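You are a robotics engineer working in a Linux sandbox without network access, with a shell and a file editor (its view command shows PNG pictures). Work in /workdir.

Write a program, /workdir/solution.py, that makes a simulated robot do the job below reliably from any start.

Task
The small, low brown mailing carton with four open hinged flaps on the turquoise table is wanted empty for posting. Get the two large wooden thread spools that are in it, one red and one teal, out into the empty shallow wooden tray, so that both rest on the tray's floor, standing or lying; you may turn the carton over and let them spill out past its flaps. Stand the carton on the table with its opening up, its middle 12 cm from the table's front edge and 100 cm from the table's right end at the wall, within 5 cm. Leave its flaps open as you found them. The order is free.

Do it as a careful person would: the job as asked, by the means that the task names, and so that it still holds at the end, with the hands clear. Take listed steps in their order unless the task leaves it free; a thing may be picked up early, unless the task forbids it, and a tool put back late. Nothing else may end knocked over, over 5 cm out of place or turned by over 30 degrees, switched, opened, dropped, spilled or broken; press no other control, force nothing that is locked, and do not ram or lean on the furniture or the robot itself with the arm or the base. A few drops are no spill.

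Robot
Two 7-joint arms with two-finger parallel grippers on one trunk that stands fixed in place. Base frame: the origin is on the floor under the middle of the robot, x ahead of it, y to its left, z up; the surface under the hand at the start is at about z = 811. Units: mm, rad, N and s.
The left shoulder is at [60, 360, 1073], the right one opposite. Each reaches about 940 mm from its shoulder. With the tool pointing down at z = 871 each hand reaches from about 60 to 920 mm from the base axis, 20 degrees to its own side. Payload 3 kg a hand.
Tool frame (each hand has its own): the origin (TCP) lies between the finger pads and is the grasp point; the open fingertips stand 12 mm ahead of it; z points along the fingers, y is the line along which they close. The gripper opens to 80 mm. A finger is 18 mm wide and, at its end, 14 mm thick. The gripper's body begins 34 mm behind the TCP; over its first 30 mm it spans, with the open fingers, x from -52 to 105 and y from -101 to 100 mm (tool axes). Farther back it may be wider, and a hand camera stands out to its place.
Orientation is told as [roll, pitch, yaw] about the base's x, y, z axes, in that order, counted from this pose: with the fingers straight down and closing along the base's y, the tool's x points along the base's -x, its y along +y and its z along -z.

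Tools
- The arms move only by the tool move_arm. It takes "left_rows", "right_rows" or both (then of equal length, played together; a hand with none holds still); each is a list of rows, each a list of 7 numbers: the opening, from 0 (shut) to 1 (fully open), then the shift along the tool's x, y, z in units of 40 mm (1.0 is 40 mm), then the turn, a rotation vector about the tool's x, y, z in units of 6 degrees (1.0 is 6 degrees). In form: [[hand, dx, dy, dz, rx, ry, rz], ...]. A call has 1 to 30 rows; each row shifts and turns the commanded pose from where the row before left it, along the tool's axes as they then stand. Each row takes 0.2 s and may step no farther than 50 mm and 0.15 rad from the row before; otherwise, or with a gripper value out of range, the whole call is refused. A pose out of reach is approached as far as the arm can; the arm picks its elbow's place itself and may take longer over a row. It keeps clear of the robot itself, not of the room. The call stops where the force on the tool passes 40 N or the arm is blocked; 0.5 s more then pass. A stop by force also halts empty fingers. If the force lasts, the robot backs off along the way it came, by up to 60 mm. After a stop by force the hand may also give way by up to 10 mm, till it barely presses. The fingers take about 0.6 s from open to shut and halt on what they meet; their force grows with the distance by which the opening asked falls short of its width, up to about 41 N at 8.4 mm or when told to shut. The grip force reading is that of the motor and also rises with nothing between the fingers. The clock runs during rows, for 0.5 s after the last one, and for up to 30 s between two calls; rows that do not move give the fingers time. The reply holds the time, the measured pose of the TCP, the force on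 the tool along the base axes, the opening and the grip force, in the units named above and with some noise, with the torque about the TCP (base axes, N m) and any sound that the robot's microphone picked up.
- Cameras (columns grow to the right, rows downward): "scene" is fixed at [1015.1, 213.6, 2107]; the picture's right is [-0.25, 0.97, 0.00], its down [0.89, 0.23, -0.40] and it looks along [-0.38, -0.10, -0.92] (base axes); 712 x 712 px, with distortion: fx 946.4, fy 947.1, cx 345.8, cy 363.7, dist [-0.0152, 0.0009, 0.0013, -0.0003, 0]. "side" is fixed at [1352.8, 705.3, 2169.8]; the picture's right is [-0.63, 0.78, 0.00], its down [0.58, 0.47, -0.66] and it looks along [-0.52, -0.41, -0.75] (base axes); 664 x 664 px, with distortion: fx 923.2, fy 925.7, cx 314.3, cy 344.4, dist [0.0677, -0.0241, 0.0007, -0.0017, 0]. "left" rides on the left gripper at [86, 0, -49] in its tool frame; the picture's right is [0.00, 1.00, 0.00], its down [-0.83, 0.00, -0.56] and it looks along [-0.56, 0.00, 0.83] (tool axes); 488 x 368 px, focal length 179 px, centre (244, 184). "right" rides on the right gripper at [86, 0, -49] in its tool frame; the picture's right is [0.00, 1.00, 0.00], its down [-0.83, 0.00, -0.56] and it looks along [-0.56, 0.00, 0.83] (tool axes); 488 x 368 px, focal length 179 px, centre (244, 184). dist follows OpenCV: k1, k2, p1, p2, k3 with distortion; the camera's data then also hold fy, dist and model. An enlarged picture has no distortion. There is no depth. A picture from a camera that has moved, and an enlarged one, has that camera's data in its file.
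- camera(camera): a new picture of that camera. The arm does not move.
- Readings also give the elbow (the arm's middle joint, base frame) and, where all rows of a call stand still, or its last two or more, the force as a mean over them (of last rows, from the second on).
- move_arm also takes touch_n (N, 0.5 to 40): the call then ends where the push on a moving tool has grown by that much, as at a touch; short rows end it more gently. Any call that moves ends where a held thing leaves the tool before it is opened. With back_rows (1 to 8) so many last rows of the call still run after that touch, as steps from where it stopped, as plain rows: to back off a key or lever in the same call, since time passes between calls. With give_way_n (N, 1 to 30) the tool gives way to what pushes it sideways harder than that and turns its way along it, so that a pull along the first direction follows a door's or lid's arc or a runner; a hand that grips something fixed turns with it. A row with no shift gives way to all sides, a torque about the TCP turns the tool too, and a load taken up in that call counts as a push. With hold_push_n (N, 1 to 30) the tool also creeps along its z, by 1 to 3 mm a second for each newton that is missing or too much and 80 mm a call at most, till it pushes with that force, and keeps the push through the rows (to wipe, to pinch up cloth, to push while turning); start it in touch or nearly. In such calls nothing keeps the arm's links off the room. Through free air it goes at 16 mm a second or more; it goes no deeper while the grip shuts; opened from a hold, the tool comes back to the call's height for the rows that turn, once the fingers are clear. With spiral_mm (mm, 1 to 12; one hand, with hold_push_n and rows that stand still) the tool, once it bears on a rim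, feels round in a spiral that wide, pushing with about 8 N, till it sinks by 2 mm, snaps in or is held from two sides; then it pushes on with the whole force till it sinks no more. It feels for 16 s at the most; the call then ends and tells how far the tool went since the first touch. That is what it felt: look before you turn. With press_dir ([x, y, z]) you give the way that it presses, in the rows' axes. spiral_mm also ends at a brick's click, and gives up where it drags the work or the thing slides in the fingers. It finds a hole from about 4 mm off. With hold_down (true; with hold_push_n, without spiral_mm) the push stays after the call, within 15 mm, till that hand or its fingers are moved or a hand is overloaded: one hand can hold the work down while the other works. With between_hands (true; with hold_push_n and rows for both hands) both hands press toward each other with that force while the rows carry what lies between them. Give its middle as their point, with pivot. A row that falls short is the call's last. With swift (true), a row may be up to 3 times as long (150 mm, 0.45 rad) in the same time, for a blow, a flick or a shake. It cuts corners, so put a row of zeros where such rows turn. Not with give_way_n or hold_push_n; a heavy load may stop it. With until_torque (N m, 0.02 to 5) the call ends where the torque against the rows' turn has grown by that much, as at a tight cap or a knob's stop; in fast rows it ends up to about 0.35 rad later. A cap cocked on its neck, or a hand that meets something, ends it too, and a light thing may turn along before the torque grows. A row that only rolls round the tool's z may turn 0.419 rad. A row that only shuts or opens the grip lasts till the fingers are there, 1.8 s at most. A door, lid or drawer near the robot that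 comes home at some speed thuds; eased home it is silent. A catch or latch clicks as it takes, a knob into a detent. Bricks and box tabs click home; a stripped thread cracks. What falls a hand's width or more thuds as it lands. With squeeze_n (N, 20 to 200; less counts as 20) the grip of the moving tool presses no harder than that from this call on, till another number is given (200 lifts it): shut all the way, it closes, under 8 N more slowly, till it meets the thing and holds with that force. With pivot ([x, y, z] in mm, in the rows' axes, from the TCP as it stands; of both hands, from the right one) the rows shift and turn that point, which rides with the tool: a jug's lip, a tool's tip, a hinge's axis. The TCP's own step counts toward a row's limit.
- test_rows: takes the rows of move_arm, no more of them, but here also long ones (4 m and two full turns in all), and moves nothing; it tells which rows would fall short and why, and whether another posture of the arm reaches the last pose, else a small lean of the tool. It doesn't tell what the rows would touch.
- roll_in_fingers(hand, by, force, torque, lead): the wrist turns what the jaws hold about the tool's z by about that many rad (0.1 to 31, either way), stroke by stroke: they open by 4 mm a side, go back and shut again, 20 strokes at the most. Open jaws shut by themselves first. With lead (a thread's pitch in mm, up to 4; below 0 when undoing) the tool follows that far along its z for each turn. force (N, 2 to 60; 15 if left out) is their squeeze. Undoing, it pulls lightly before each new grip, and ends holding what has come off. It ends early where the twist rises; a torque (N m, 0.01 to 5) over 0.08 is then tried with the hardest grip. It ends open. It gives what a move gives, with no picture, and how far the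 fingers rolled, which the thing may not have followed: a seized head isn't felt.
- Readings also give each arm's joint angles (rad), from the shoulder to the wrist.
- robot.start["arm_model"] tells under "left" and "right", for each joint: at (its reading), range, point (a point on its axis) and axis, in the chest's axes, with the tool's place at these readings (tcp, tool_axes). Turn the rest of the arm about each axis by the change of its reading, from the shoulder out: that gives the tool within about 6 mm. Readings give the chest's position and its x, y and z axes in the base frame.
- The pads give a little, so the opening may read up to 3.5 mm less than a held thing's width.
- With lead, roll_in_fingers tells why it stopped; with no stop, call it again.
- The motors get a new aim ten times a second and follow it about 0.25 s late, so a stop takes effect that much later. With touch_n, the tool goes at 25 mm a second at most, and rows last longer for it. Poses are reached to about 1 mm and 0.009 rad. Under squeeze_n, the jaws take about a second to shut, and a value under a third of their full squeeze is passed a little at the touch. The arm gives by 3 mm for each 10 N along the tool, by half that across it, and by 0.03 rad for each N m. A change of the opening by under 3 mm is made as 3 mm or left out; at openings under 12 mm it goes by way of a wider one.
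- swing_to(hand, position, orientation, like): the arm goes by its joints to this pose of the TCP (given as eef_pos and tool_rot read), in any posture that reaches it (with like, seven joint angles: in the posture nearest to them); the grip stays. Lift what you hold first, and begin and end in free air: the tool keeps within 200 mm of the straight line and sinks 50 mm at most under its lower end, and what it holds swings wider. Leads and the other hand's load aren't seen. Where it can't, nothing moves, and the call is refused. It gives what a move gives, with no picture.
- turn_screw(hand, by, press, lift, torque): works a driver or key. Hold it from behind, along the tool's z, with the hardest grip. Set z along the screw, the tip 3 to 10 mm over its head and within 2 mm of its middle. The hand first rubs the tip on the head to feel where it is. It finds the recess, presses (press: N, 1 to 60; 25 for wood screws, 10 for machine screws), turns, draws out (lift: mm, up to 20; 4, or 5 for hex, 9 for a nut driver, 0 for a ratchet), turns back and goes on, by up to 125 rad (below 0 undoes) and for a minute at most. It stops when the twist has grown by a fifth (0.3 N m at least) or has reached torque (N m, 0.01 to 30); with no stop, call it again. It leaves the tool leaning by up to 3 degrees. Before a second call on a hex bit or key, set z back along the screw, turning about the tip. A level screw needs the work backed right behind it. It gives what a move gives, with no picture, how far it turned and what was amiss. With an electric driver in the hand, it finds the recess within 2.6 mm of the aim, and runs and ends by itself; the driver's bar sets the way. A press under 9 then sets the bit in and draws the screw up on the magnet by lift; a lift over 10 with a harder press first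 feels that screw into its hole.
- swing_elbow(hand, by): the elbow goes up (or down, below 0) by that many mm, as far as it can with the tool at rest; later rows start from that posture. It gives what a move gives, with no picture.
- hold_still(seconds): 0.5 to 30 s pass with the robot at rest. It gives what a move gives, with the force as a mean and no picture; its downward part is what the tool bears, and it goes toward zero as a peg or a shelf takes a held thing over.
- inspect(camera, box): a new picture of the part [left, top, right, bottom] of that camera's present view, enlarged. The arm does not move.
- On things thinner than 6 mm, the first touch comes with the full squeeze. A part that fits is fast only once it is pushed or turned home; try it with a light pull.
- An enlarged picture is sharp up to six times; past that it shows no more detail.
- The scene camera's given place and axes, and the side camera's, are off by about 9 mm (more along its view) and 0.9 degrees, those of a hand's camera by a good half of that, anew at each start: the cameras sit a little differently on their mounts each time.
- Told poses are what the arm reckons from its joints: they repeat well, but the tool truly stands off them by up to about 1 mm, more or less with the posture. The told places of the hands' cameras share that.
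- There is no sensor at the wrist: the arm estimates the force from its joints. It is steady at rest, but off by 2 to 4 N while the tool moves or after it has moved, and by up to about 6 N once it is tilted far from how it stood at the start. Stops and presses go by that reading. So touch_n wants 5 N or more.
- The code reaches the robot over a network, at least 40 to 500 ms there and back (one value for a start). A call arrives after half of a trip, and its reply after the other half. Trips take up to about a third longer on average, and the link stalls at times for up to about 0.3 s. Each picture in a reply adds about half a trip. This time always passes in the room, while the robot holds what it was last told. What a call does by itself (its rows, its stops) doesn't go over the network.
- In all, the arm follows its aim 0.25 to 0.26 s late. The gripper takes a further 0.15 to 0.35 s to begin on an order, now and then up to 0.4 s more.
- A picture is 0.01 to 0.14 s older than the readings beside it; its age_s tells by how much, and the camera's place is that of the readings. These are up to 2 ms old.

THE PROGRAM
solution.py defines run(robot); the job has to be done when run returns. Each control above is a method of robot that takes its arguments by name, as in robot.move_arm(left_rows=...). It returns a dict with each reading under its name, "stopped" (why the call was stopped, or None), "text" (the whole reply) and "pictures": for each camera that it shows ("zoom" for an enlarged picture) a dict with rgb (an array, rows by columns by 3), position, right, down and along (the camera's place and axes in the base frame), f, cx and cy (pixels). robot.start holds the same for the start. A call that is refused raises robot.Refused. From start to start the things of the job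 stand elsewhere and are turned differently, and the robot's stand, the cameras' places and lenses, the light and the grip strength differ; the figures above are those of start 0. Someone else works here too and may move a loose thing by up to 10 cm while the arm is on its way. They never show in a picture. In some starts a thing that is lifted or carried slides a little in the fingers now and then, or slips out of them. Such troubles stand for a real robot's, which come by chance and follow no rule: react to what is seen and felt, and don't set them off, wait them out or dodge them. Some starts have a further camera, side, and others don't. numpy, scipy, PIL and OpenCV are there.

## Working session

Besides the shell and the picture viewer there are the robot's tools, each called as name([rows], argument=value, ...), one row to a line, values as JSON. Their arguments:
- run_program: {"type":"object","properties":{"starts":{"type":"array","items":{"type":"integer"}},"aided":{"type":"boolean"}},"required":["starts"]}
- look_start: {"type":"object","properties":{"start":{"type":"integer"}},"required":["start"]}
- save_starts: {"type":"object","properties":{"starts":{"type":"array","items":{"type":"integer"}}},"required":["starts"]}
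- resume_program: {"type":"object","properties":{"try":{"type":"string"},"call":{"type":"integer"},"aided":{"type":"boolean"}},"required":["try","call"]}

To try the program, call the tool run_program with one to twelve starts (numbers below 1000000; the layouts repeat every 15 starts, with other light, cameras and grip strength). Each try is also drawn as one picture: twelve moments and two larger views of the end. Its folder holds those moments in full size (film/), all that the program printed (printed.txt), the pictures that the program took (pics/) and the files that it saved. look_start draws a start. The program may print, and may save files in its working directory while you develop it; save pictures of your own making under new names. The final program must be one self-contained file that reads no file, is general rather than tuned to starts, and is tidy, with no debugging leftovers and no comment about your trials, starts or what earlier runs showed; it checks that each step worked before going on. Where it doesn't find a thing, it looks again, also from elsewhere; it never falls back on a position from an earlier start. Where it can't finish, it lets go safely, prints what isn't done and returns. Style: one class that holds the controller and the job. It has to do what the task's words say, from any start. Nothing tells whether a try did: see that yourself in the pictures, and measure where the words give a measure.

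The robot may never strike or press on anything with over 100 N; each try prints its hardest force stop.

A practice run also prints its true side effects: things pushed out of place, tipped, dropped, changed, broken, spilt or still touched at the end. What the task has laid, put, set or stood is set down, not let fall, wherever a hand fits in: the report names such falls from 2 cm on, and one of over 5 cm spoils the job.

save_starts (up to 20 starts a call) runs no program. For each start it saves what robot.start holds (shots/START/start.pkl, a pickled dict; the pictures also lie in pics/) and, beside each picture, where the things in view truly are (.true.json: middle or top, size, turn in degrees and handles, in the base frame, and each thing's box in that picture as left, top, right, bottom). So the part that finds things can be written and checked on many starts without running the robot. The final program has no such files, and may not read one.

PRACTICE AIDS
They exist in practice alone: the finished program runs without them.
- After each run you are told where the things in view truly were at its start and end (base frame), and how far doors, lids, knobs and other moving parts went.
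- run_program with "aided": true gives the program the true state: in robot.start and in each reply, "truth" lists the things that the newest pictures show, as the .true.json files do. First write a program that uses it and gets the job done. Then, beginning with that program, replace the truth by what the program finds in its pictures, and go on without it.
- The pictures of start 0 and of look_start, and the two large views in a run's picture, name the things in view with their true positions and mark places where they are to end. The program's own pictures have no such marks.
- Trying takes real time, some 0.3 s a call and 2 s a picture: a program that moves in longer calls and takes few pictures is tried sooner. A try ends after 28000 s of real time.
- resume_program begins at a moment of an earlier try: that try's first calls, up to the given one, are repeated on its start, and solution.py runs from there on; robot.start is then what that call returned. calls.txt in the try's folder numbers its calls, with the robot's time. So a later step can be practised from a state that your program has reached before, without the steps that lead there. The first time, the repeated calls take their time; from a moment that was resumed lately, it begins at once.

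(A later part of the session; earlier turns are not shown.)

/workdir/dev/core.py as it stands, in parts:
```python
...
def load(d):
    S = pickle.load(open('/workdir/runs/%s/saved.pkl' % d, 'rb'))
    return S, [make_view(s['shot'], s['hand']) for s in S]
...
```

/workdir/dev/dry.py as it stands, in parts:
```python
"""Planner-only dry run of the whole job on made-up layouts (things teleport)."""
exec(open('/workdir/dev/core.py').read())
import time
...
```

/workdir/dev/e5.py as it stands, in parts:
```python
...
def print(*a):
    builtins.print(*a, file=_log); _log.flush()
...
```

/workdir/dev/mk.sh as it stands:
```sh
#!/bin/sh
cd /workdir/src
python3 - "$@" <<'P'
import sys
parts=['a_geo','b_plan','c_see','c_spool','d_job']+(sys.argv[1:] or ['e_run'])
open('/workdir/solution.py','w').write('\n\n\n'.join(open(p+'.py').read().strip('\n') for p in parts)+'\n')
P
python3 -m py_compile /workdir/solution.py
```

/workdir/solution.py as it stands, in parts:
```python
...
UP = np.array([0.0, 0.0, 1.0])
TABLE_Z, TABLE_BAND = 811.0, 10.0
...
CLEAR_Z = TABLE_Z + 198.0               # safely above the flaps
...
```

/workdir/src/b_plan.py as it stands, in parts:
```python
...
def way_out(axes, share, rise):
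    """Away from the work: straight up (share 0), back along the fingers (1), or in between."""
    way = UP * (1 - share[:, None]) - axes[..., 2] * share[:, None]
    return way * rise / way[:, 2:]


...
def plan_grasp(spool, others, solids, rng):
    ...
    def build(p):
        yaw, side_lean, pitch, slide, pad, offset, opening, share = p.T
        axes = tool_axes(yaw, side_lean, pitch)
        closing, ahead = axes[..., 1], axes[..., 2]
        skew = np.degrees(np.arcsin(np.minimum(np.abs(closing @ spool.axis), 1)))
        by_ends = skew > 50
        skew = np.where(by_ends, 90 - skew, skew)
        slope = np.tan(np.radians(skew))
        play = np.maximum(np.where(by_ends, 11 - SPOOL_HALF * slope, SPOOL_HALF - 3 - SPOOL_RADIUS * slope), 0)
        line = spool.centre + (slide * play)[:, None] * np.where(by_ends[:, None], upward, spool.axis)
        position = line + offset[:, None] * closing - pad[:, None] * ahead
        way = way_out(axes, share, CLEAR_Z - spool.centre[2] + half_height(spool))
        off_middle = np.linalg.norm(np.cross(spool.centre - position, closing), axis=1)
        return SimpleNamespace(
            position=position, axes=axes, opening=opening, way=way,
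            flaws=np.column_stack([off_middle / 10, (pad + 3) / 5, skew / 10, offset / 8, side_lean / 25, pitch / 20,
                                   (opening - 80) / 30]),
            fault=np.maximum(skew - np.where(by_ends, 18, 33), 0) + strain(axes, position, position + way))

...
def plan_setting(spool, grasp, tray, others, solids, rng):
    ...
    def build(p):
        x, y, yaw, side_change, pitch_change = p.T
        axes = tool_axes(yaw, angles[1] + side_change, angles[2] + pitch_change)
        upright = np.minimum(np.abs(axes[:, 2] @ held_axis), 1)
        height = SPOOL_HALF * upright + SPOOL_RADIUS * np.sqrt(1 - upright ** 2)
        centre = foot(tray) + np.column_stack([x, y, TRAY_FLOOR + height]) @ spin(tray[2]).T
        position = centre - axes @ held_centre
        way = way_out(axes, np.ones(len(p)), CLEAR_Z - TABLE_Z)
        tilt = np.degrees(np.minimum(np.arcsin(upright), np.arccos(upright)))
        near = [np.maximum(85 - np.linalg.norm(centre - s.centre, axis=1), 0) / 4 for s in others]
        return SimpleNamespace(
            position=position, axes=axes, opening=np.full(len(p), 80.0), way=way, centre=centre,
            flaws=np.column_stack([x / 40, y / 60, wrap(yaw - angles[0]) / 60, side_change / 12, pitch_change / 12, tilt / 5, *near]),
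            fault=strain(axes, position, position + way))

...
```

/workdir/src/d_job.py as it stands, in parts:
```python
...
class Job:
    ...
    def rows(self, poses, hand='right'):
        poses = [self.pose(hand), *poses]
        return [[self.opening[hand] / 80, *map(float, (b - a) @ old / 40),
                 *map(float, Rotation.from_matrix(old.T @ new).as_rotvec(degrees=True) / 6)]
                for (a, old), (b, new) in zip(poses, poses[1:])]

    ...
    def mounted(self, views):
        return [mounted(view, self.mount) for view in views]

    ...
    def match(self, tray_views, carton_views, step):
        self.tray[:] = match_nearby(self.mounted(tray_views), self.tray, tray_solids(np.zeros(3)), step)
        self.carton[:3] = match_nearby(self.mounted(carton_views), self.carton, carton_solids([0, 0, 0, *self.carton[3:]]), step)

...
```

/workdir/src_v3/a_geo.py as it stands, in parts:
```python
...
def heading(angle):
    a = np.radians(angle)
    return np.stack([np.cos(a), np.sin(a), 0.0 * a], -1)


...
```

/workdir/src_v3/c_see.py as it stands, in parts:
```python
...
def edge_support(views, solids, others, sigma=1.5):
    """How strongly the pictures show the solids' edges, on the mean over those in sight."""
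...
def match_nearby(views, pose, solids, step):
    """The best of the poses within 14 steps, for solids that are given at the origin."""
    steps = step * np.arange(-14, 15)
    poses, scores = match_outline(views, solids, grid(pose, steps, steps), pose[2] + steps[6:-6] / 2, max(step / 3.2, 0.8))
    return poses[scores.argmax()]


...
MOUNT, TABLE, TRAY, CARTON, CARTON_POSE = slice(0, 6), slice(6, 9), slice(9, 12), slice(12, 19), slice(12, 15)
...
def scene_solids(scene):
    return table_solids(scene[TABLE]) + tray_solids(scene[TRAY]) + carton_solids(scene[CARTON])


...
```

run_program(starts=[95,91,93], aided=true)

```text
start 95: the program ran to its end; ended at 382 s after 161 calls; force stops 0; side effects: none; picture: runs/027_start95/film.png
truly, at the start (base frame, mm): large wooden thread spool middle [642.0, 109.0, 843.0], turned 179.0 degrees; wool tray top [665.0, -220.0, 816.0], turned -90.0 degrees; large wooden thread spool middle [644.0, 165.0, 843.0], turned 179.0 degrees; mailing carton middle [643.0, 137.0, 859.0], turned 179.0 degrees; turquoise table top top [890.0, -50.0, 811.0], turned -90.0 degrees; mailing carton back flap middle [641.0, 37.0, 948.0], turned to 110.0 degrees (shut 0.0, open 170.0); mailing carton right flap middle [509.0, 140.0, 943.0], turned to 110.0 degrees (shut 0.0, open 170.0); white carton front flap middle [875.0, -296.0, 1042.0], turned to 62.0 degrees (shut 0.0, open 170.0); mailing carton front flap middle [646.0, 263.0, 919.0], turned to 165.2 degrees (shut 0.0, open 170.0); wool tray middle [665.0, -220.0, 836.0], turned -90.0 degrees; mailing carton left flap middle [777.0, 134.0, 943.0], turned to 110.0 degrees (shut 0.0, open 170.0); white carton left flap middle [965.0, -207.0, 984.0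], turned to -0.0 degrees (shut 0.0, open 170.0); quilt block middle [848.0, -82.0, 813.0], turned -86.0 degrees; cream sewing machine handwheel middle [890.0, 130.0, 991.0], turned to 0.0 degrees (shut 0.0, open 360.0); cream sewing machine pattern dial middle [829.0, 192.0, 991.0], turned to 0.0 degrees (shut 0.0, open 90.0); quilt block middle [850.0, 40.0, 813.0], turned -90.0 degrees
truly, at the end (base frame, mm): large wooden thread spool middle [645.0, -295.0, 844.0], turned 171.0 degrees; wool tray top [665.0, -220.0, 816.0], turned -90.0 degrees; large wooden thread spool middle [668.0, -213.0, 844.0], turned 132.0 degrees; mailing carton middle [633.0, 255.0, 859.0], turned 173.0 degrees; turquoise table top top [890.0, -50.0, 811.0], turned -90.0 degrees; white carton front flap middle [875.0, -296.0, 1042.0], turned to 62.0 degrees (shut 0.0, open 170.0); wool tray middle [665.0, -220.0, 836.0], turned -90.0 degrees; white carton left flap middle [965.0, -207.0, 984.0], turned to -0.0 degrees (shut 0.0, open 170.0); quilt block middle [848.0, -82.0, 813.0], turned -86.0 degrees; white carton middle [967.0, -294.0, 899.0], turned -89.0 degrees; rolled tape measure middle [825.0, -495.0, 820.0], turned -90.0 degrees; white carton back flap middle [1092.0, -292.0, 1048.0], turned to 95.0 degrees (shut 0.0, open 170.0); wound bobbin middle [940.0, -50.0, 817.0], turned -90.0 degrees; quilt block middle [850.0, 40.0, 813.0], turned -90.0 degrees; mailing carton back flap middle [622.0, 156.0, 948.0], turned to 110.1 degrees (shut 0.0, open 170.0); notions card middle [1016.0, -297.0, 818.0], turned -90.0 degrees
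truly, parts that move: mailing carton back flap turns from 0 (shut) to 170 (open) degrees: 110 at the start, 110 to 110.1 on the way, 110.1 at the end; mailing carton right flap turns from 0 (shut) to 170 (open) degrees: 110 at the start, 110 to 111.9 on the way, 110.9 at the end; white carton front flap turns from 0 (shut) to 170 (open) degrees: 62 at the start, 62 to 62 on the way, 62 at the end; mailing carton front flap turns from 0 (shut) to 170 (open) degrees: 165.2 at the start, 165.2 to 165.5 on the way, 165.5 at the end; mailing carton left flap turns from 0 (shut) to 170 (open) degrees: 110 at the start, 110 to 110.1 on the way, 110.1 at the end; white carton left flap turns from 0 (shut) to 170 (open) degrees: -0 at the start, -0 to -0 on the way, -0 at the end; cream sewing machine handwheel turns from 0 (shut) to 360 (open) degrees: 0 at the start, 0 to 0 on the way, 0 at the end; cream sewing machine pattern dial turns from 0 (shut) to 90 (open) degrees: 0 at the start, 0 to 0 on the way, 0 at the end
Done.

start 91: the program ran to its end; ended at 299 s after 141 calls; force stops 0; side effects: none; picture: runs/027_start91/film.png
truly, at the start (base frame, mm): large wooden thread spool middle [605.0, 31.0, 843.0], turned -2.0 degrees; wool tray top [615.0, -270.0, 816.0], turned -90.0 degrees; large wooden thread spool middle [603.0, -25.0, 843.0], turned -2.0 degrees; mailing carton middle [604.0, 3.0, 859.0], turned -2.0 degrees; turquoise table top top [840.0, -100.0, 811.0], turned -90.0 degrees; mailing carton front flap middle [600.0, -123.0, 919.0], turned to 165.2 degrees (shut 0.0, open 170.0); mailing carton back flap middle [607.0, 102.0, 948.0], turned to 110.0 degrees (shut 0.0, open 170.0); mailing carton left flap middle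 [470.0, 7.0, 943.0], turned to 110.0 degrees (shut 0.0, open 170.0); cream sewing machine pattern dial middle [779.0, 142.0, 991.0], turned to 0.0 degrees (shut 0.0, open 90.0); cream sewing machine start button middle [795.0, 382.0, 1011.0], slid to -0.0 (shut 0.0, open 4.0); small plastic thread spool middle [840.0, 225.0, 1072.0], turned -11.0 degrees; cream sewing machine foot lifter middle [798.0, 415.0, 986.0], turned to 0.0 degrees (shut 0.0, open 55.0); wool tray middle [615.0, -270.0, 836.0], turned -90.0 degrees; mailing carton right flap middle [738.0, -1.0, 943.0], turned to 110.0 degrees (shut 0.0, open 170.0); cream sewing machine stitch length dial middle [779.0, 142.0, 916.0], turned to 90.0 degrees (shut 0.0, open 180.0); white carton front flap middle [825.0, -346.0, 1042.0], turned to 62.0 degrees (shut 0.0, open 170.0)
truly, at the end (base frame, mm): large wooden thread spool middle [618.0, -354.0, 844.0], turned -31.0 degrees; wool tray top [615.0, -270.0, 816.0], turned -90.0 degrees; large wooden thread spool middle [615.0, -269.0, 844.0], turned -38.0 degrees; mailing carton middle [582.0, 204.0, 859.0], turned -43.0 degrees; turquoise table top top [840.0, -100.0, 811.0], turned -90.0 degrees; white carton front flap middle [825.0, -346.0, 1042.0], turned to 62.0 degrees (shut 0.0, open 170.0); wool tray middle [615.0, -270.0, 836.0], turned -90.0 degrees; white carton left flap middle [915.0, -257.0, 984.0], turned to -0.0 degrees (shut 0.0, open 170.0); quilt block middle [798.0, -132.0, 813.0], turned -86.0 degrees; white carton middle [917.0, -344.0, 899.0], turned -89.0 degrees; notions card middle [867.0, -346.0, 818.0], turned -90.0 degrees; white carton right flap middle [920.0, -530.0, 1028.0], turned to 132.0 degrees (shut 0.0, open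 170.0); notions card middle [870.0, -428.0, 818.0], turned -90.0 degrees; white carton back flap middle [1042.0, -342.0, 1048.0], turned to 95.0 degrees (shut 0.0, open 170.0); wound bobbin middle [890.0, -100.0, 817.0], turned -90.0 degrees; ovenware carton front flap middle [709.0, 626.0, 1079.0], turned to -0.0 degrees (shut 0.0, open 170.0)
truly, parts that move: mailing carton front flap turns from 0 (shut) to 170 (open) degrees: 165.2 at the start, 165.2 to 165.4 on the way, 165.4 at the end; mailing carton back flap turns from 0 (shut) to 170 (open) degrees: 110 at the start, 110 to 110.1 on the way, 110.1 at the end; mailing carton left flap turns from 0 (shut) to 170 (open) degrees: 110 at the start, 107.8 to 110.1 on the way, 110.1 at the end; cream sewing machine pattern dial turns from 0 (shut) to 90 (open) degrees: 0 at the start, 0 to 0 on the way, 0 at the end; cream sewing machine start button slides from 0 (shut) to 4 (open) mm: -0 at the start, -0 to -0 on the way, -0 at the end; cream sewing machine foot lifter turns from 0 (shut) to 55 (open) degrees: 0 at the start, 0 to 0 on the way, 0 at the end; mailing carton right flap turns from 0 (shut) to 170 (open) degrees: 110 at the start, 110 to 110.1 on the way, 110.1 at the end; cream sewing machine stitch length dial turns from 0 (shut) to 180 (open) degrees: 90 at the start, 90 to 90 on the way, 90 at the end
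Done.

start 93: the program ran to its end; ended at 316 s after 151 calls; force stops 0; side effects: none; picture: runs/027_start93/film.png
truly, at the start (base frame, mm): large wooden thread spool middle [578.0, 123.0, 843.0], turned -92.0 degrees; wool tray top [565.0, -220.0, 816.0], turned -90.0 degrees; large wooden thread spool middle [522.0, 125.0, 843.0], turned -92.0 degrees; mailing carton middle [550.0, 124.0, 859.0], turned -92.0 degrees; turquoise table top top [790.0, -50.0, 811.0], turned -90.0 degrees; white carton front flap middle [775.0, -296.0, 1042.0], turned to 62.0 degrees (shut 0.0, open 170.0); white carton left flap middle [865.0, -207.0, 984.0], turned to -0.0 degrees (shut 0.0, open 170.0); mailing carton left flap middle [555.0, 258.0, 943.0], turned to 110.0 degrees (shut 0.0, open 170.0); mailing carton right flap middle [545.0, -10.0, 943.0], turned to 110.0 degrees (shut 0.0, open 170.0); wool tray middle [565.0, -220.0, 836.0], turned -90.0 degrees; cream sewing machine start button middle [745.0, 432.0, 1011.0], slid to -0.0 (shut 0.0, open 4.0); small plastic thread spool middle [790.0, 275.0, 1072.0], turned -11.0 degrees; quilt block middle [748.0, -82.0, 813.0], turned -86.0 degrees; notions card middle [817.0, -212.0, 818.0], turned -90.0 degrees; cream sewing machine foot lifter middle [748.0, 465.0, 986.0], turned to 0.0 degrees (shut 0.0, open 55.0); white carton middle [867.0, -294.0, 899.0], turned -89.0 degrees
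truly, at the end (base frame, mm): large wooden thread spool middle [539.0, -303.0, 844.0], turned -144.0 degrees; wool tray top [565.0, -220.0, 816.0], turned -90.0 degrees; large wooden thread spool middle [564.0, -222.0, 844.0], turned -141.0 degrees; mailing carton middle [534.0, 256.0, 859.0], turned -136.0 degrees; turquoise table top top [790.0, -50.0, 811.0], turned -90.0 degrees; white carton front flap middle [775.0, -296.0, 1042.0], turned to 62.0 degrees (shut 0.0, open 170.0); wool tray middle [565.0, -220.0, 836.0], turned -90.0 degrees; white carton left flap middle [865.0, -207.0, 984.0], turned to -0.0 degrees (shut 0.0, open 170.0); quilt block middle [748.0, -82.0, 813.0], turned -86.0 degrees; ovenware carton front flap middle [659.0, 676.0, 1079.0], turned to -0.0 degrees (shut 0.0, open 170.0); notions card middle [817.0, -212.0, 818.0], turned -90.0 degrees; mailing carton front flap middle [446.0, 346.0, 919.0], turned to 165.4 degrees (shut 0.0, open 170.0); notions card middle [817.0, -296.0, 818.0], turned -90.0 degrees; white carton middle [867.0, -294.0, 899.0], turned -89.0 degrees; quilting magazine middle [708.0, 653.0, 1083.0], turned -20.0 degrees; mailing carton right flap middle [437.0, 161.0, 942.0], turned to 112.0 degrees (shut 0.0, open 170.0)
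truly, parts that move: white carton front flap turns from 0 (shut) to 170 (open) degrees: 62 at the start, 62 to 62 on the way, 62 at the end; white carton left flap turns from 0 (shut) to 170 (open) degrees: -0 at the start, -0 to -0 on the way, -0 at the end; mailing carton left flap turns from 0 (shut) to 170 (open) degrees: 110 at the start, 110 to 110.1 on the way, 110.1 at the end; mailing carton right flap turns from 0 (shut) to 170 (open) degrees: 110 at the start, 110 to 112 on the way, 112 at the end; cream sewing machine start button slides from 0 (shut) to 4 (open) mm: -0 at the start, -0 to -0 on the way, -0 at the end; cream sewing machine foot lifter turns from 0 (shut) to 55 (open) degrees: 0 at the start, 0 to 0 on the way, 0 at the end; mailing carton back flap turns from 0 (shut) to 170 (open) degrees: 110 at the start, 110 to 110.1 on the way, 110.1 at the end; white carton back flap turns from 0 (shut) to 170 (open) degrees: 95 at the start, 95 to 95 on the way, 95 at the end
Done.
```

```bash
cd /workdir; python3 dev/rep.py 027; for s in 95 91 93; do echo == $s; grep -E "^PRE|^LOOK|^ACT" runs/027_start$s/log.txt | cut -c1-150; done
```

```text
027_start91 flap(20.0) flap(20.0) grasp(7.2) set(13.9) grasp(7.1) set(13.7) flap(5.9) | sup 0.85 0.64 sperr 1.0 165 109 110 109/165 110 110 109 | END [] miss 25.4 t 299.1 pics 46
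027_start93 flap(20.0) flap(5.9) flap(5.9) grasp(7.4) set(12.7) grasp(7.4) set(12.9) flap(5.9) | sup 0.77 0.65 sperr 1.2 164 111 110 110/164 111 110 110 | END [] miss 24.7 t 316.0 pics 47
027_start95 flap(20.0) flap(20.0) grasp(7.1) set(38.4) grasp(7.1) set(13.8) flap(20.0) | sup 0.87 0.61 sperr 1.5 165 111 110 109/165 110 110 110 | END [] miss 24.2 t 381.8 pics 56
== 95
LOOK 2 5 tray [ 665.9 -220.     0. ] carton [644.  136.5  88.7 164.6 111.4 109.7 109.2] err [ 1.  -0.5]
ACT flap [498.1 139.9 970.1] [88.7 21.4  0. ] gap 20.0
LOOK 8 5 tray [ 666.1 -219.6    0. ] carton [619.1  43.1  88.3 164.5 111.1 109.8 109.5] err [ 1.1 -0.9]
ACT flap [473.6  47.3 970.2] [88.3 21.1  0. ] gap 20.0
PRE turn -30 True
LOOK 14 5 tray [ 666.2 -219.7    0. ] carton [616.8  84.1  58.3 164.4 111.6 110.  109.7] err [-0.2  0.1]
PRE turn -30 False
LOOK 19 5 tray [ 666.1 -219.7   -0. ] carton [616.7  84.2  58.3 164.5 111.9 109.9 109.8] err [-0.3  0.2]
PRE turn -29 False
LOOK 24 5 tray [ 666.1 -219.7   -0. ] carton [616.8  84.4  58.3 164.5 112.2 110.1 109.9] err [-0.2  0.4]
PRE done [616.8  84.4  58.3 164.5 112.2 110.1 109.9]
LOOK 31 5 tray [ 666.5 -219.5    0.1] carton [616.6  84.5  58.5 164.7 110.2 110.3 110.2] err [-0.4  0.5]
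ACT grasp [632.1 109.2 865.2] [-143.7    3.1    9.7] gap 7.1
ACT set [ 669.  -214.   866.1] [-159.5    3.1    9.7] gap 38.4
LOOK 38 5 tray [ 666.4 -219.5    0.1] carton [616.8  84.6  58.4 164.7 110.5 110.5 109.8] err [-0.2  0.6]
ACT grasp [605.8  59.6 851.9] [89.  -1.8 29.4] gap 7.1
ACT set [ 645.9 -295.5  853. ] [110.5  -1.7  29.5] gap 13.8
LOOK 45 5 tray [ 666.4 -219.6    0.1] carton [616.8  84.5  58.5 164.7 111.  110.6 109.8] err [-0.2  0.5]
ACT flap [492.8 160.5 970.3] [-121.5  -21.     0. ] gap 20.0
LOOK 51 5 tray [ 666.2 -220.     0.1] carton [633.4 254.4  83.6 164.7 110.4 110.3 109.7] err [ 0.4 -0.6]
== 91
LOOK 2 5 tray [ 614.8 -270.4    0. ] carton [603.8   2.3 268.1 165.4 109.4 110.2 109.2] err [-0.2 -0.7]
LOOK 7 5 tray [ 615.  -269.9    0.1] carton [603.8   2.1 268.  165.4 109.3 110.4 109.2] err [-0.2 -0.9]
ACT flap [460.6   7.1 971. ] [88.  19.2  0. ] gap 20.0
PRE turn -40 True
LOOK 13 5 tray [ 615.5 -269.7    0. ] carton [566.8  73.9 228.  165.5 109.6 110.2 108.3] err [-0.2 -0.1]
ACT flap [461.1 169.2 971.4] [-132.   -18.3    0. ] gap 20.0
PRE done [584.5  73.9 228.  165.5 109.6 110.2 108.3]
LOOK 21 5 tray [ 615.1 -270.4    0.2] carton [583.1  73.7 227.8 165.7 110.  110.5 109.6] err [-0.9 -0.3]
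ACT grasp [565.2  52.1 851.9] [71.5 -0.7 17.2] gap 7.2
ACT set [ 614.7 -271.2  853. ] [75.1 -0.6 17.3] gap 13.9
LOOK 28 5 tray [ 615.3 -269.9    0.1] carton [583.   74.  227.8 165.8 110.1 110.4 109.6] err [-1. -0.]
ACT grasp [602.   95.1 868.3] [47.8  0.  -3.5] gap 7.1
ACT set [ 617.3 -354.2  869.4] [59.4  0.  -3.4] gap 13.7
LOOK 35 5 tray [ 615.4 -270.     0.1] carton [583.   73.8 227.8 165.7 110.2 110.6 109.7] err [-1.  -0.2]
ACT flap [476.3 170.5 970.8] [-132.2  -19.7   25. ] gap 5.9
LOOK 41 5 tray [ 615.3 -270.1    0.1] carton [581.3 204.1 227.3 165.2 110.3 110.5 109.3] err [-0.7  0.1]
== 93
LOOK 2 5 tray [ 564.8 -219.9    0.1] carton [549.  123.2 178.  164.4 110.8 110.3 109.9] err [-1.  -0.8]
ACT flap [543.9 -22.  970.4] [ -2.  -20.8   0. ] gap 20.0
LOOK 8 5 tray [ 565.  -219.8    0.1] carton [517.   79.3 178.3 163.9 111.2 110.2 110. ] err [-1.  -0.7]
ACT flap [512.7 -66.4 970.2] [ -1.7 -21.2  25. ] gap 5.9
PRE turn -45 True
LOOK 14 5 tray [ 565.1 -219.1    0.2] carton [516.8  89.2 133.7 163.7 111.6 110.1 109.6] err [-0.2  0.2]
ACT flap [411.3 -11.8 970. ] [-46.3 -21.6  25. ] gap 5.9
PRE done [534.3  89.2 133.7 163.7 111.6 110.1 109.6]
LOOK 22 5 tray [ 565.  -219.7    0. ] carton [534.1  89.4 134.3 164.2 111.6 109.7 110. ] err [ 0.1 -0.6]
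ACT grasp [514.6 110.8 852.5] [-68.7   0.9  17.5] gap 7.4
ACT set [ 563.1 -219.5  853.6] [-72.5   0.7  17.3] gap 12.7
LOOK 29 5 tray [ 564.9 -219.4    0.1] carton [533.7  89.9 134.2 164.  111.8 110.1 109.7] err [-0.3 -0.1]
ACT grasp [553.6  68.2 845.2] [120.8   3.2  34.1] gap 7.4
ACT set [ 542.6 -306.2  848.5] [111.5  -3.   29.1] gap 12.9
LOOK 36 5 tray [ 564.7 -219.4    0.1] carton [533.8  90.  134.3 164.1 111.9 110.1 109.5] err [-0.2 -0. ]
ACT flap [429.  -12.3 969.9] [-45.7 -21.9  25. ] gap 5.9
LOOK 42 5 tray [ 564.5 -220.4    0.1] carton [532.9 255.4 134.3 164.1 111.3 110.2 109.8] err [-1.1 -0.6]
```

```bash
cd /workdir; cat > dev/slips.py <<'E'
import glob,re,ast
for f in sorted(glob.glob('/workdir/runs/0[12][0-9]_*/log.txt')):
    L=open(f).read().splitlines(); last=None; tg=None; T=None; act=''
    for i,l in enumerate(L):
        if l.startswith('ACT'): act=l.split()[1]
        m=re.search(r"'T', \[(\d+), (-?\d+)\]",l)
        if m and T is None: T=(int(m[1])-125,int(m[2])+170)
        m=re.match(r'\s+go r \[(.*?)\] \[(.*?)\] err \[(.*?)\] w ([\d.]+) F .* t ([\d.]+)',l)
        if not m: continue
        p=[float(x) for x in m[1].split()]; w=float(m[4]); t=float(m[5])
        if 25<w<60 and p[2]<960 and act=='grasp' and 'left the tool' not in l: tg=t; pg=p
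        if 'left the tool' in l and T and tg:
            nxt=[x for x in L[i:i+40] if x.startswith('  spool')][:2]
            print(f.split('/')[-2], act, 'depth %.0f y %.0f z %.0f'%(p[0]-T[0],p[1]-T[1],p[2]),'dt %.1f'%(t-tg),'|',' ; '.join(re.sub(r' +',' ',x[8:].split(' c ')[0])[:48] for x in nxt))
E
python3 dev/slips.py; echo; grep -h -A1 "^ACT set" runs/02[05-7]*/log.txt runs/019*/log.txt | grep "go r" | head -0; python3 - <<'E'
import glob,re
out=[]
for f in sorted(glob.glob('/workdir/runs/019_*/log.txt')+glob.glob('/workdir/runs/02[05]_*/log.txt')):
    L=open(f).read().splitlines(); T=None
    for i,l in enumerate(L):
        m=re.search(r"'T', \[(\d+), (-?\d+)\]",l)
        if m and T is None: T=(int(m[1])-125,int(m[2])+170)
        if l.startswith('ACT set'):
            a=[x for x in L[:i] if 'go r' in x][-1]; b=[x for x in L[i:] if 'go r' in x][0]
            d=[float(re.search(r'\[(.*?)\]',x)[1].split()[0])-T[0] for x in (a,b)]
            out.append('%.0f>%.0f'%tuple(d))
print(*out)
E
```

```text
015_start7 grasp depth 101 y 167 z 1004 dt 2.3 | R [ 5.2 0.4 32. ] [0.0, 0.0, 1.0] ; T tray [0.0, 0.0, 1.0]
017_start10 set depth 63 y -151 z 1050 dt 6.2 | R tray [-0.12, -0.99, 0.0] ; T tray [0.0, 0.0, 1.0]
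017_start2 grasp depth 94 y 201 z 955 dt 1.9 | R [ -6.2 -13.1 32. ] [0.0, 0.0, 1.0] ; T tray [0.0, 0.0, 1.0]
017_start2 set depth 138 y 30 z 1082 dt 81.6 | T tray [0.0, 0.0, 1.0] ; R [ -3.7 149.7 19. ] [-0.04, -1.0, 0.0]
017_start6 set depth 103 y -247 z 893 dt 11.9 | R tray [0.0, 0.0, 1.0] ; T tray [0.0, 0.0, 1.0]
020_start20 grasp depth 78 y 176 z 1005 dt 1.9 | T tray [0.0, 0.0, 1.0] ; R [-18.3 16.7 32. ] [0.0, 0.0, 1.0]
020_start25 grasp depth 92 y 183 z 1046 dt 2.4 | R [ 25.8 -71.7 23. ] [0.15, -0.99, 0.0] ; T tray [0.0, 0.0, 1.0]
023_start30 grasp depth 116 y 140 z 954 dt 2.0 | T [-4.2 -2.7 23. ] [-0.02, -1.0, 0.0] ; R tray [0.53, -0.85, 0.0]
023_start35 grasp depth 83 y 78 z 928 dt 1.8 | T [-6.7 -5.8 23. ] [0.2, -0.98, 0.0] ; R [-51.1 85.2 40. ] [-0.48, 0.45, 0.76]
023_start35 grasp depth 78 y 88 z 1088 dt 3.4 | R [36.6 -4.6 23. ] [-0.04, -1.0, 0.0] ; T tray [0.15, 0.99, 0.0]
025_start65 set depth 132 y -98 z 1109 dt 10.0 | T tray [0.0, 0.0, 1.0] ; R tray [0.0, 0.0, 1.0]
026_start76 grasp depth 112 y 65 z 1034 dt 2.3 | T [33.3 96.5 23. ] [-1.0, -0.01, 0.0] ; R [48.4 4.5 38. ] [-0.65, -0.18, -0.74]
026_start76 grasp depth 125 y 107 z 1042 dt 2.3 | T [33.4 96.7 23. ] [-1.0, 0.01, 0.0] ; R [ 4.2 4.7 23. ] [-0.95, -0.32, 0.0]
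026_start76 drop depth 118 y 104 z 1092 dt 3.7 | T [33.4 96.7 23. ] [-1.0, 0.01, 0.0] ; R [-26.7 -70.4 23. ] [-0.6, 0.8, 0.0]
026_start76 grasp depth 123 y 81 z 1038 dt 2.3 | T [33.5 96.5 23. ] [-1.0, -0.0, 0.0] ; R [17.3 -2.7 23. ] [-0.53, 0.85, 0.0]
026_start76 grasp depth 133 y 104 z 1029 dt 2.1 | R tray [-0.95, -0.33, 0.0] ; T [20. 11.8 23. ] [-0.59, -0.8, 0.0]
026_start80 grasp depth 111 y 199 z 953 dt 1.7 | T [19.2 -3. 32. ] [0.0, 0.0, 1.0] ; R [-27.4 -0.3 32. ] [0.0, 0.0, 1.0]
026_start80 grasp depth 87 y 94 z 959 dt 181.6 | R [-15.2 -13.6 23. ] [-0.1, -1.0, 0.0] ; T tray [0.99, -0.1, 0.0]
026_start80 grasp depth 84 y 120 z 1006 dt 2.5 | T tray [1.0, -0.09, 0.0] ; R [ 16.2 -12. 23. ] [-0.01, -1.0, 0.0]

104>181 94>58 110>45 94>79 80>180 124>63 104>144 80>110 91>180 87>62 97>179 58>89 130>146 116>166 107>40 92>78 109>110 116>166 131>43 99>79 119>144 75>132 83>186 144>58
```

```bash
cd /workdir; python3 - <<'E'
p='src/b_plan.py'; s=open(p).read()
s=s.replace("""        way = way_out(axes, np.ones(len(p)), CLEAR_Z - TABLE_Z)
""","""        way = UP - axes[..., 1] * axes[:, 2:, 1]        # as steep as it can be along the pads
        way *= (CLEAR_Z - TABLE_Z) / way[:, 2:]
""")
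s=s.replace("""                                   (opening - 80) / 30]),""","""                                   (opening - 80) / 30, way[:, :2] / 100]),""")
open(p,'w').write(s)
E
python3 -m pyflakes --version; python3 -m black --version; python3 -m pycodestyle --version; dev/mk.sh; awk 'length>120' solution.py | wc -l; awk 'length>130' solution.py | wc -l; wc solution.py
export OMP_NUM_THREADS=1; (timeout 560 python3 dev/dry.py "[((840,-50),(112,138,179)),((840,-100),(114,103,-92)),((790,-50),(110,174,178)),((890,-50),(100,186,180)),((840,-50),(120,160,180))]" > dev/dryA.txt 2>&1 & timeout 560 python3 dev/dry.py "[((890,0),(120,160,180)),((890,-50),(103,187,89)),((890,-100),(120,160,180)),((890,-50),(100,160,0)),((890,-50),(120,160,180))]" > dev/dryB.txt 2>&1; wait); cat dev/dryA.txt dev/dryB.txt
```

```text
36
9
 1256  7825 65232 solution.py
(840, -50) (112, 138, 179) g7 g7 slide(120,1000,0) 3  miss 0 8s
(840, -100) (114, 103, -92) g7 g7 slide(108,1000,0) 3  miss 12 8s
(790, -50) (110, 174, 178) g7 g7 slide(120,1000,0) 3  miss 0 8s
(890, -50) (100, 186, 180) g7 g7 slide(120,1000,0) 3  miss 0 8s
(840, -50) (120, 160, 180) g7 g7 slide(120,1000,0) 3  miss 0 8s
(890, 0) (120, 160, 180) g7 g7 slide(120,1000,0) 3  miss 0 8s
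(890, -50) (103, 187, 89) g7 g7 slide(108,1000,0) 3  miss 12 8s
(890, -100) (120, 160, 180) g7 g7 slide(120,1000,0) 3  miss 0 8s
(890, -50) (100, 160, 0) g7 g7 slide(96,1000,0) 3  miss 24 8s
(890, -50) (120, 160, 180) g7 g7 slide(120,1000,0) 3  miss 0 8s
python3.13: No module named pyflakes
python3.13: No module named black
python3.13: No module named pycodestyle
```

```bash
cd /workdir; cat > dev/lint.py <<'E'
import ast,collections,re
src=open('/workdir/solution.py').read(); t=ast.parse(src)
loads=collections.Counter(n.id for n in ast.walk(t) if isinstance(n,ast.Name) and isinstance(n.ctx,ast.Load))
attrs=collections.Counter(n.attr for n in ast.walk(t) if isinstance(n,ast.Attribute) and isinstance(n.ctx,ast.Load))
for n in t.body:
    names=[n.name] if isinstance(n,(ast.FunctionDef,ast.ClassDef)) else [x.id for tg in getattr(n,'targets',[]) for x in ast.walk(tg) if isinstance(x,ast.Name)]
    for x in names:
        if not loads[x]: print('unused global',x)
    if isinstance(n,ast.ClassDef):
        for f in n.body:
            if isinstance(f,ast.FunctionDef) and not attrs[f.name]: print('unused method',f.name)
for f in ast.walk(t):
    if isinstance(f,ast.FunctionDef):
        L={n.id for n in ast.walk(f) if isinstance(n,ast.Name) and isinstance(n.ctx,ast.Load)}
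        S={n.id for n in ast.walk(f) if isinstance(n,ast.Name) and isinstance(n.ctx,ast.Store)}|{a.arg for a in f.args.args}
        if S-L-{'_','self'}: print(f.name,'unused',S-L-{'_'})
for n in ast.walk(t):
    if isinstance(n,ast.Call) and getattr(n.func,'id','')=='SimpleNamespace':
        for k in n.keywords:
            if k.arg and not attrs[k.arg]: print('unused field',k.arg,n.lineno)
for i,l in enumerate(src.splitlines(),1):
    if len(l)>120: print(i,len(l),l)
E
python3 dev/lint.py
```

```text
unused method __init__
unused global run
match_outline unused {'total', 'count'}
231 131         reach, bearing, fall = np.hypot(np.hypot(x, y), z), np.degrees(np.arctan2(y, x)), np.degrees(np.arctan2(np.hypot(x, y), z))
240 138         joints=joints, stretch=stretch, strain=np.abs(stretch) + np.abs(joints[..., 4:] - np.clip(joints[..., 4:], *WRIST_RANGE)).sum(-1),
271 121     return np.hstack([distance(points + np.float32(s[:, None] * way[:, None]), solids, spools) - radius for s in shares])
290 123             parts.append(np.column_stack([np.maximum(enough - room(plans, 1), 0) ** 2 / 4, plans.flaws, 20 * plans.fault]))
357 124         return np.hstack([hand_gaps(plans.position, plans.axes, plans.opening, plans.way, solids, [spool, *others], passes),
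392 125             flaws=np.column_stack([side_lean / 30, pitch / 12, (lengthwise + 8) / 8, (crosswise + 3) / 4, 6 * (1 - length)]),
400 122     return optimise(build, room, [(-90, 250), (-50, 50), (-35, 45), (-1, 1), *spans, (0.4, 1), (0, 80), (0, 1)], 6.0, rng)
422 134             flaws=np.column_stack([x / 40, y / 60, wrap(yaw - angles[0]) / 60, side_change / 12, pitch_change / 12, tilt / 5, *near]),
427 122         return np.hstack([hand_gaps(plans.position, plans.axes, plans.opening, plans.way, solids, others, max(passes, 3)),
428 128                           hand_gaps(plans.position, plans.axes, plans.opening, 0 * plans.way, tray_solids(tray)[:1], [], 0) + 8,
443 121         return np.vstack([carton, *(np.linspace(a, b, int(np.ceil(np.linalg.norm((b - a)[:3] * [1, 1, 3]) / 14)) + 1)[1:]
455 136         if all(depth(path[i]) >= least_depth and gap(path[i]) >= min(least_gap, first_gap + 4 * i) for i in reversed(range(len(path)))):
474 138             own = min(hand_gaps(positions[[i]], axes[[i]], opening[[i]], ways[[i]], carton_solids(path[i]), [], 4).min() for i in (0, -1))
525 127         middle, spread = np.float32((centre - origin) @ axes)[:, None] * rate, np.float32(half - inset)[:, None] * np.abs(rate)
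551 131         edge_strength(blur(view.edges, sigma), *edge_normals(view, points, directions))[in_sight(view, points, [*solids, *others])]
576 123     poses, scores = match_outline(views, solids, grid(pose, steps, steps), pose[2] + steps[6:-6] / 2, max(step / 3.2, 0.8))
583 125     cartons, carton_scores = match_outline(views, carton_solids([0, 0, 0, *USUAL_FLAPS]), places, np.arange(0.0, 360.0, 5.0))
622 130             pull = np.maximum(edge_strength(view.edges, across, normals[:, None]), 0) ** 1.5 * np.exp(-(offsets / width) ** 2 / 2)
743 122             return points, odds, odds[..., DEPTH] > (points - np.float32(view.position)) @ np.float32(view.axes[:, 2]) - 8
747 139         evidence[0] += (np.where(thread[:, 0], odds[..., colour], odds[..., WOOD]) * np.maximum(sight @ normals.T, 0) * shown).sum(1) / 100
793 124                         *(other.centre + half_height(other) * UP + 7 * heading(np.arange(0, 360, 60)) for other in others)])
799 121                for i in (np.where((axes[:, 2] > 0) == standing, scores, -np.inf).argmax() for standing in (True, False))]
818 122     spools = sorted((find_spool(views, places, colour, [], rng) for colour in colours), key=lambda spool: spool.sharpness)
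887 125         return all(self.arrived(self.robot.move_arm(**{hand + '_rows': self.rows(part, hand)}, **options), part[-1][0], hand)
902 132             reading = self.robot.swing_to(hand='right', position=position.tolist(), orientation=turn.tolist(), like=joints.tolist())
923 121                 and self.follow([(position, plan.axes) for position in (overhead(begin, plan.axes, CLEAR_Z), begin)], 25)
931 123             if self.follow([(point, axes) for point in (out, overhead(out, axes, CLEAR_Z), self.aloft(out, axes)[0])], 25):
952 135         return [self.view_from(np.array([*place[:2], z]) - 30 * heading(yaw), tool_axes(yaw)) for yaw in yaws[::-1 if backward else 1]]
969 129         self.carton[:3] = match_nearby(self.mounted(carton_views), self.carton, carton_solids([0, 0, 0, *self.carton[3:]]), step)
1097 122             plan = self.choose(plan_grasp(spool, self.others(spool), self.obstacles(spool, yielded), self.rng), least_gap)
1113 130         solids = [solid for solid in self.surroundings() if solid[0][2] + solid[2][2] > TABLE_Z + 20] + carton_solids(self.carton)
1146 128             plan = self.choose(plan_rake(spool, shift, self.others(spool), self.obstacles(spool, yielded), self.rng), least_gap)
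1162 124         if self.approach(plan, 70) and self.still_there(carton_solids(self.carton)) and self.move(plan.position, touch_n=7):
1165 128                 self.carton[:] = plan.path[np.argmin([np.linalg.norm(position - self.pose()[0]) for position, _ in plan.poses])]
1197 126         return any(self.lead_flap(self.flap_return(self.carton, k, share), firmly=False) for k in flaps for share in (1, 0.5))
1241 125             moved = any(np.linalg.norm(a.centre - b.centre) > 6 for a in before for b in self.spools if a.colour == b.colour)
```

```bash
cd /workdir; cat > dev/t13.py <<'E'
exec(open('/workdir/dev/core.py').read())
import glob, re, time
rng=np.random.default_rng(0); rows=[]
for d in sorted(glob.glob('/workdir/runs/02[5-7]_*')+glob.glob('/workdir/runs/019_*')+glob.glob('/workdir/runs/020_*')):
    S,V=load(d.split('/')[-1])
    for l in open(d+'/log.txt'):
        m=re.match(r'  support ([\d.]+) (\w+) 1 shot (\d+)',l)
        if not m: continue
        i=int(m[3]); sc=S[i]['scene'].copy(); v=[mounted(V[i],sc[MOUNT])]
        part,make=(TRAY,tray_solids) if m[2]=='tray' else (CARTON,carton_solids)
        res=[]
        for k in range(7):
            s=sc.copy()
            if k: s[part][:2]+=rng.uniform(25,100)*heading(rng.choice([0,90,180,270])+rng.normal(0,15))[:2]
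            sup=edge_support(v,make(s[part]),scene_solids(s))
            st=s[part].copy(); st[:3]=0
            t=time.time(); p=match_nearby(v,s[part],make(st),8.0)
            res.append((sup,np.linalg.norm(p[:2]-s[part][:2]),np.linalg.norm(p[:2]-sc[part][:2])))
        res=np.array(res); rows.append((m[2]=='tray',res))
for tray in (True,False):
    R=np.array([r for t,r in rows if t==tray])
    print('tray' if tray else 'carton',len(R),'unmoved sup',np.percentile(R[:,0,0],[0,10,50])*100,'moved sup',np.percentile(R[:,1:,0],[50,75,90,97,100])*100)
    print('   match shift unmoved',np.sort(R[:,0,1])[-5:],'moved: min shift',np.sort(R[:,1:,1].ravel())[:5],'err',np.percentile(R[:,1:,2],[50,90,100]))
print(time.time()-t)
E
OMP_NUM_THREADS=1 timeout 560 python3 dev/t13.py
```

```text
tray 32 unmoved sup [51.6 60.5 69.4] moved sup [11.6 22.7 31.8 42.7 68.9]
   match shift unmoved [ 8.   8.   8.  28.8 33.9] moved: min shift [ 8.  22.6 24.  24.  24. ] err [ 3.9 20.9 64.4]
carton 31 unmoved sup [64.1 66.6 75. ] moved sup [ 5.1 17.1 27.4 34.  46.5]
   match shift unmoved [8. 8. 8. 8. 8.] moved: min shift [22.6 25.3 25.3 25.3 28.8] err [ 4.   6.8 13.5]
0.12540125846862793
```

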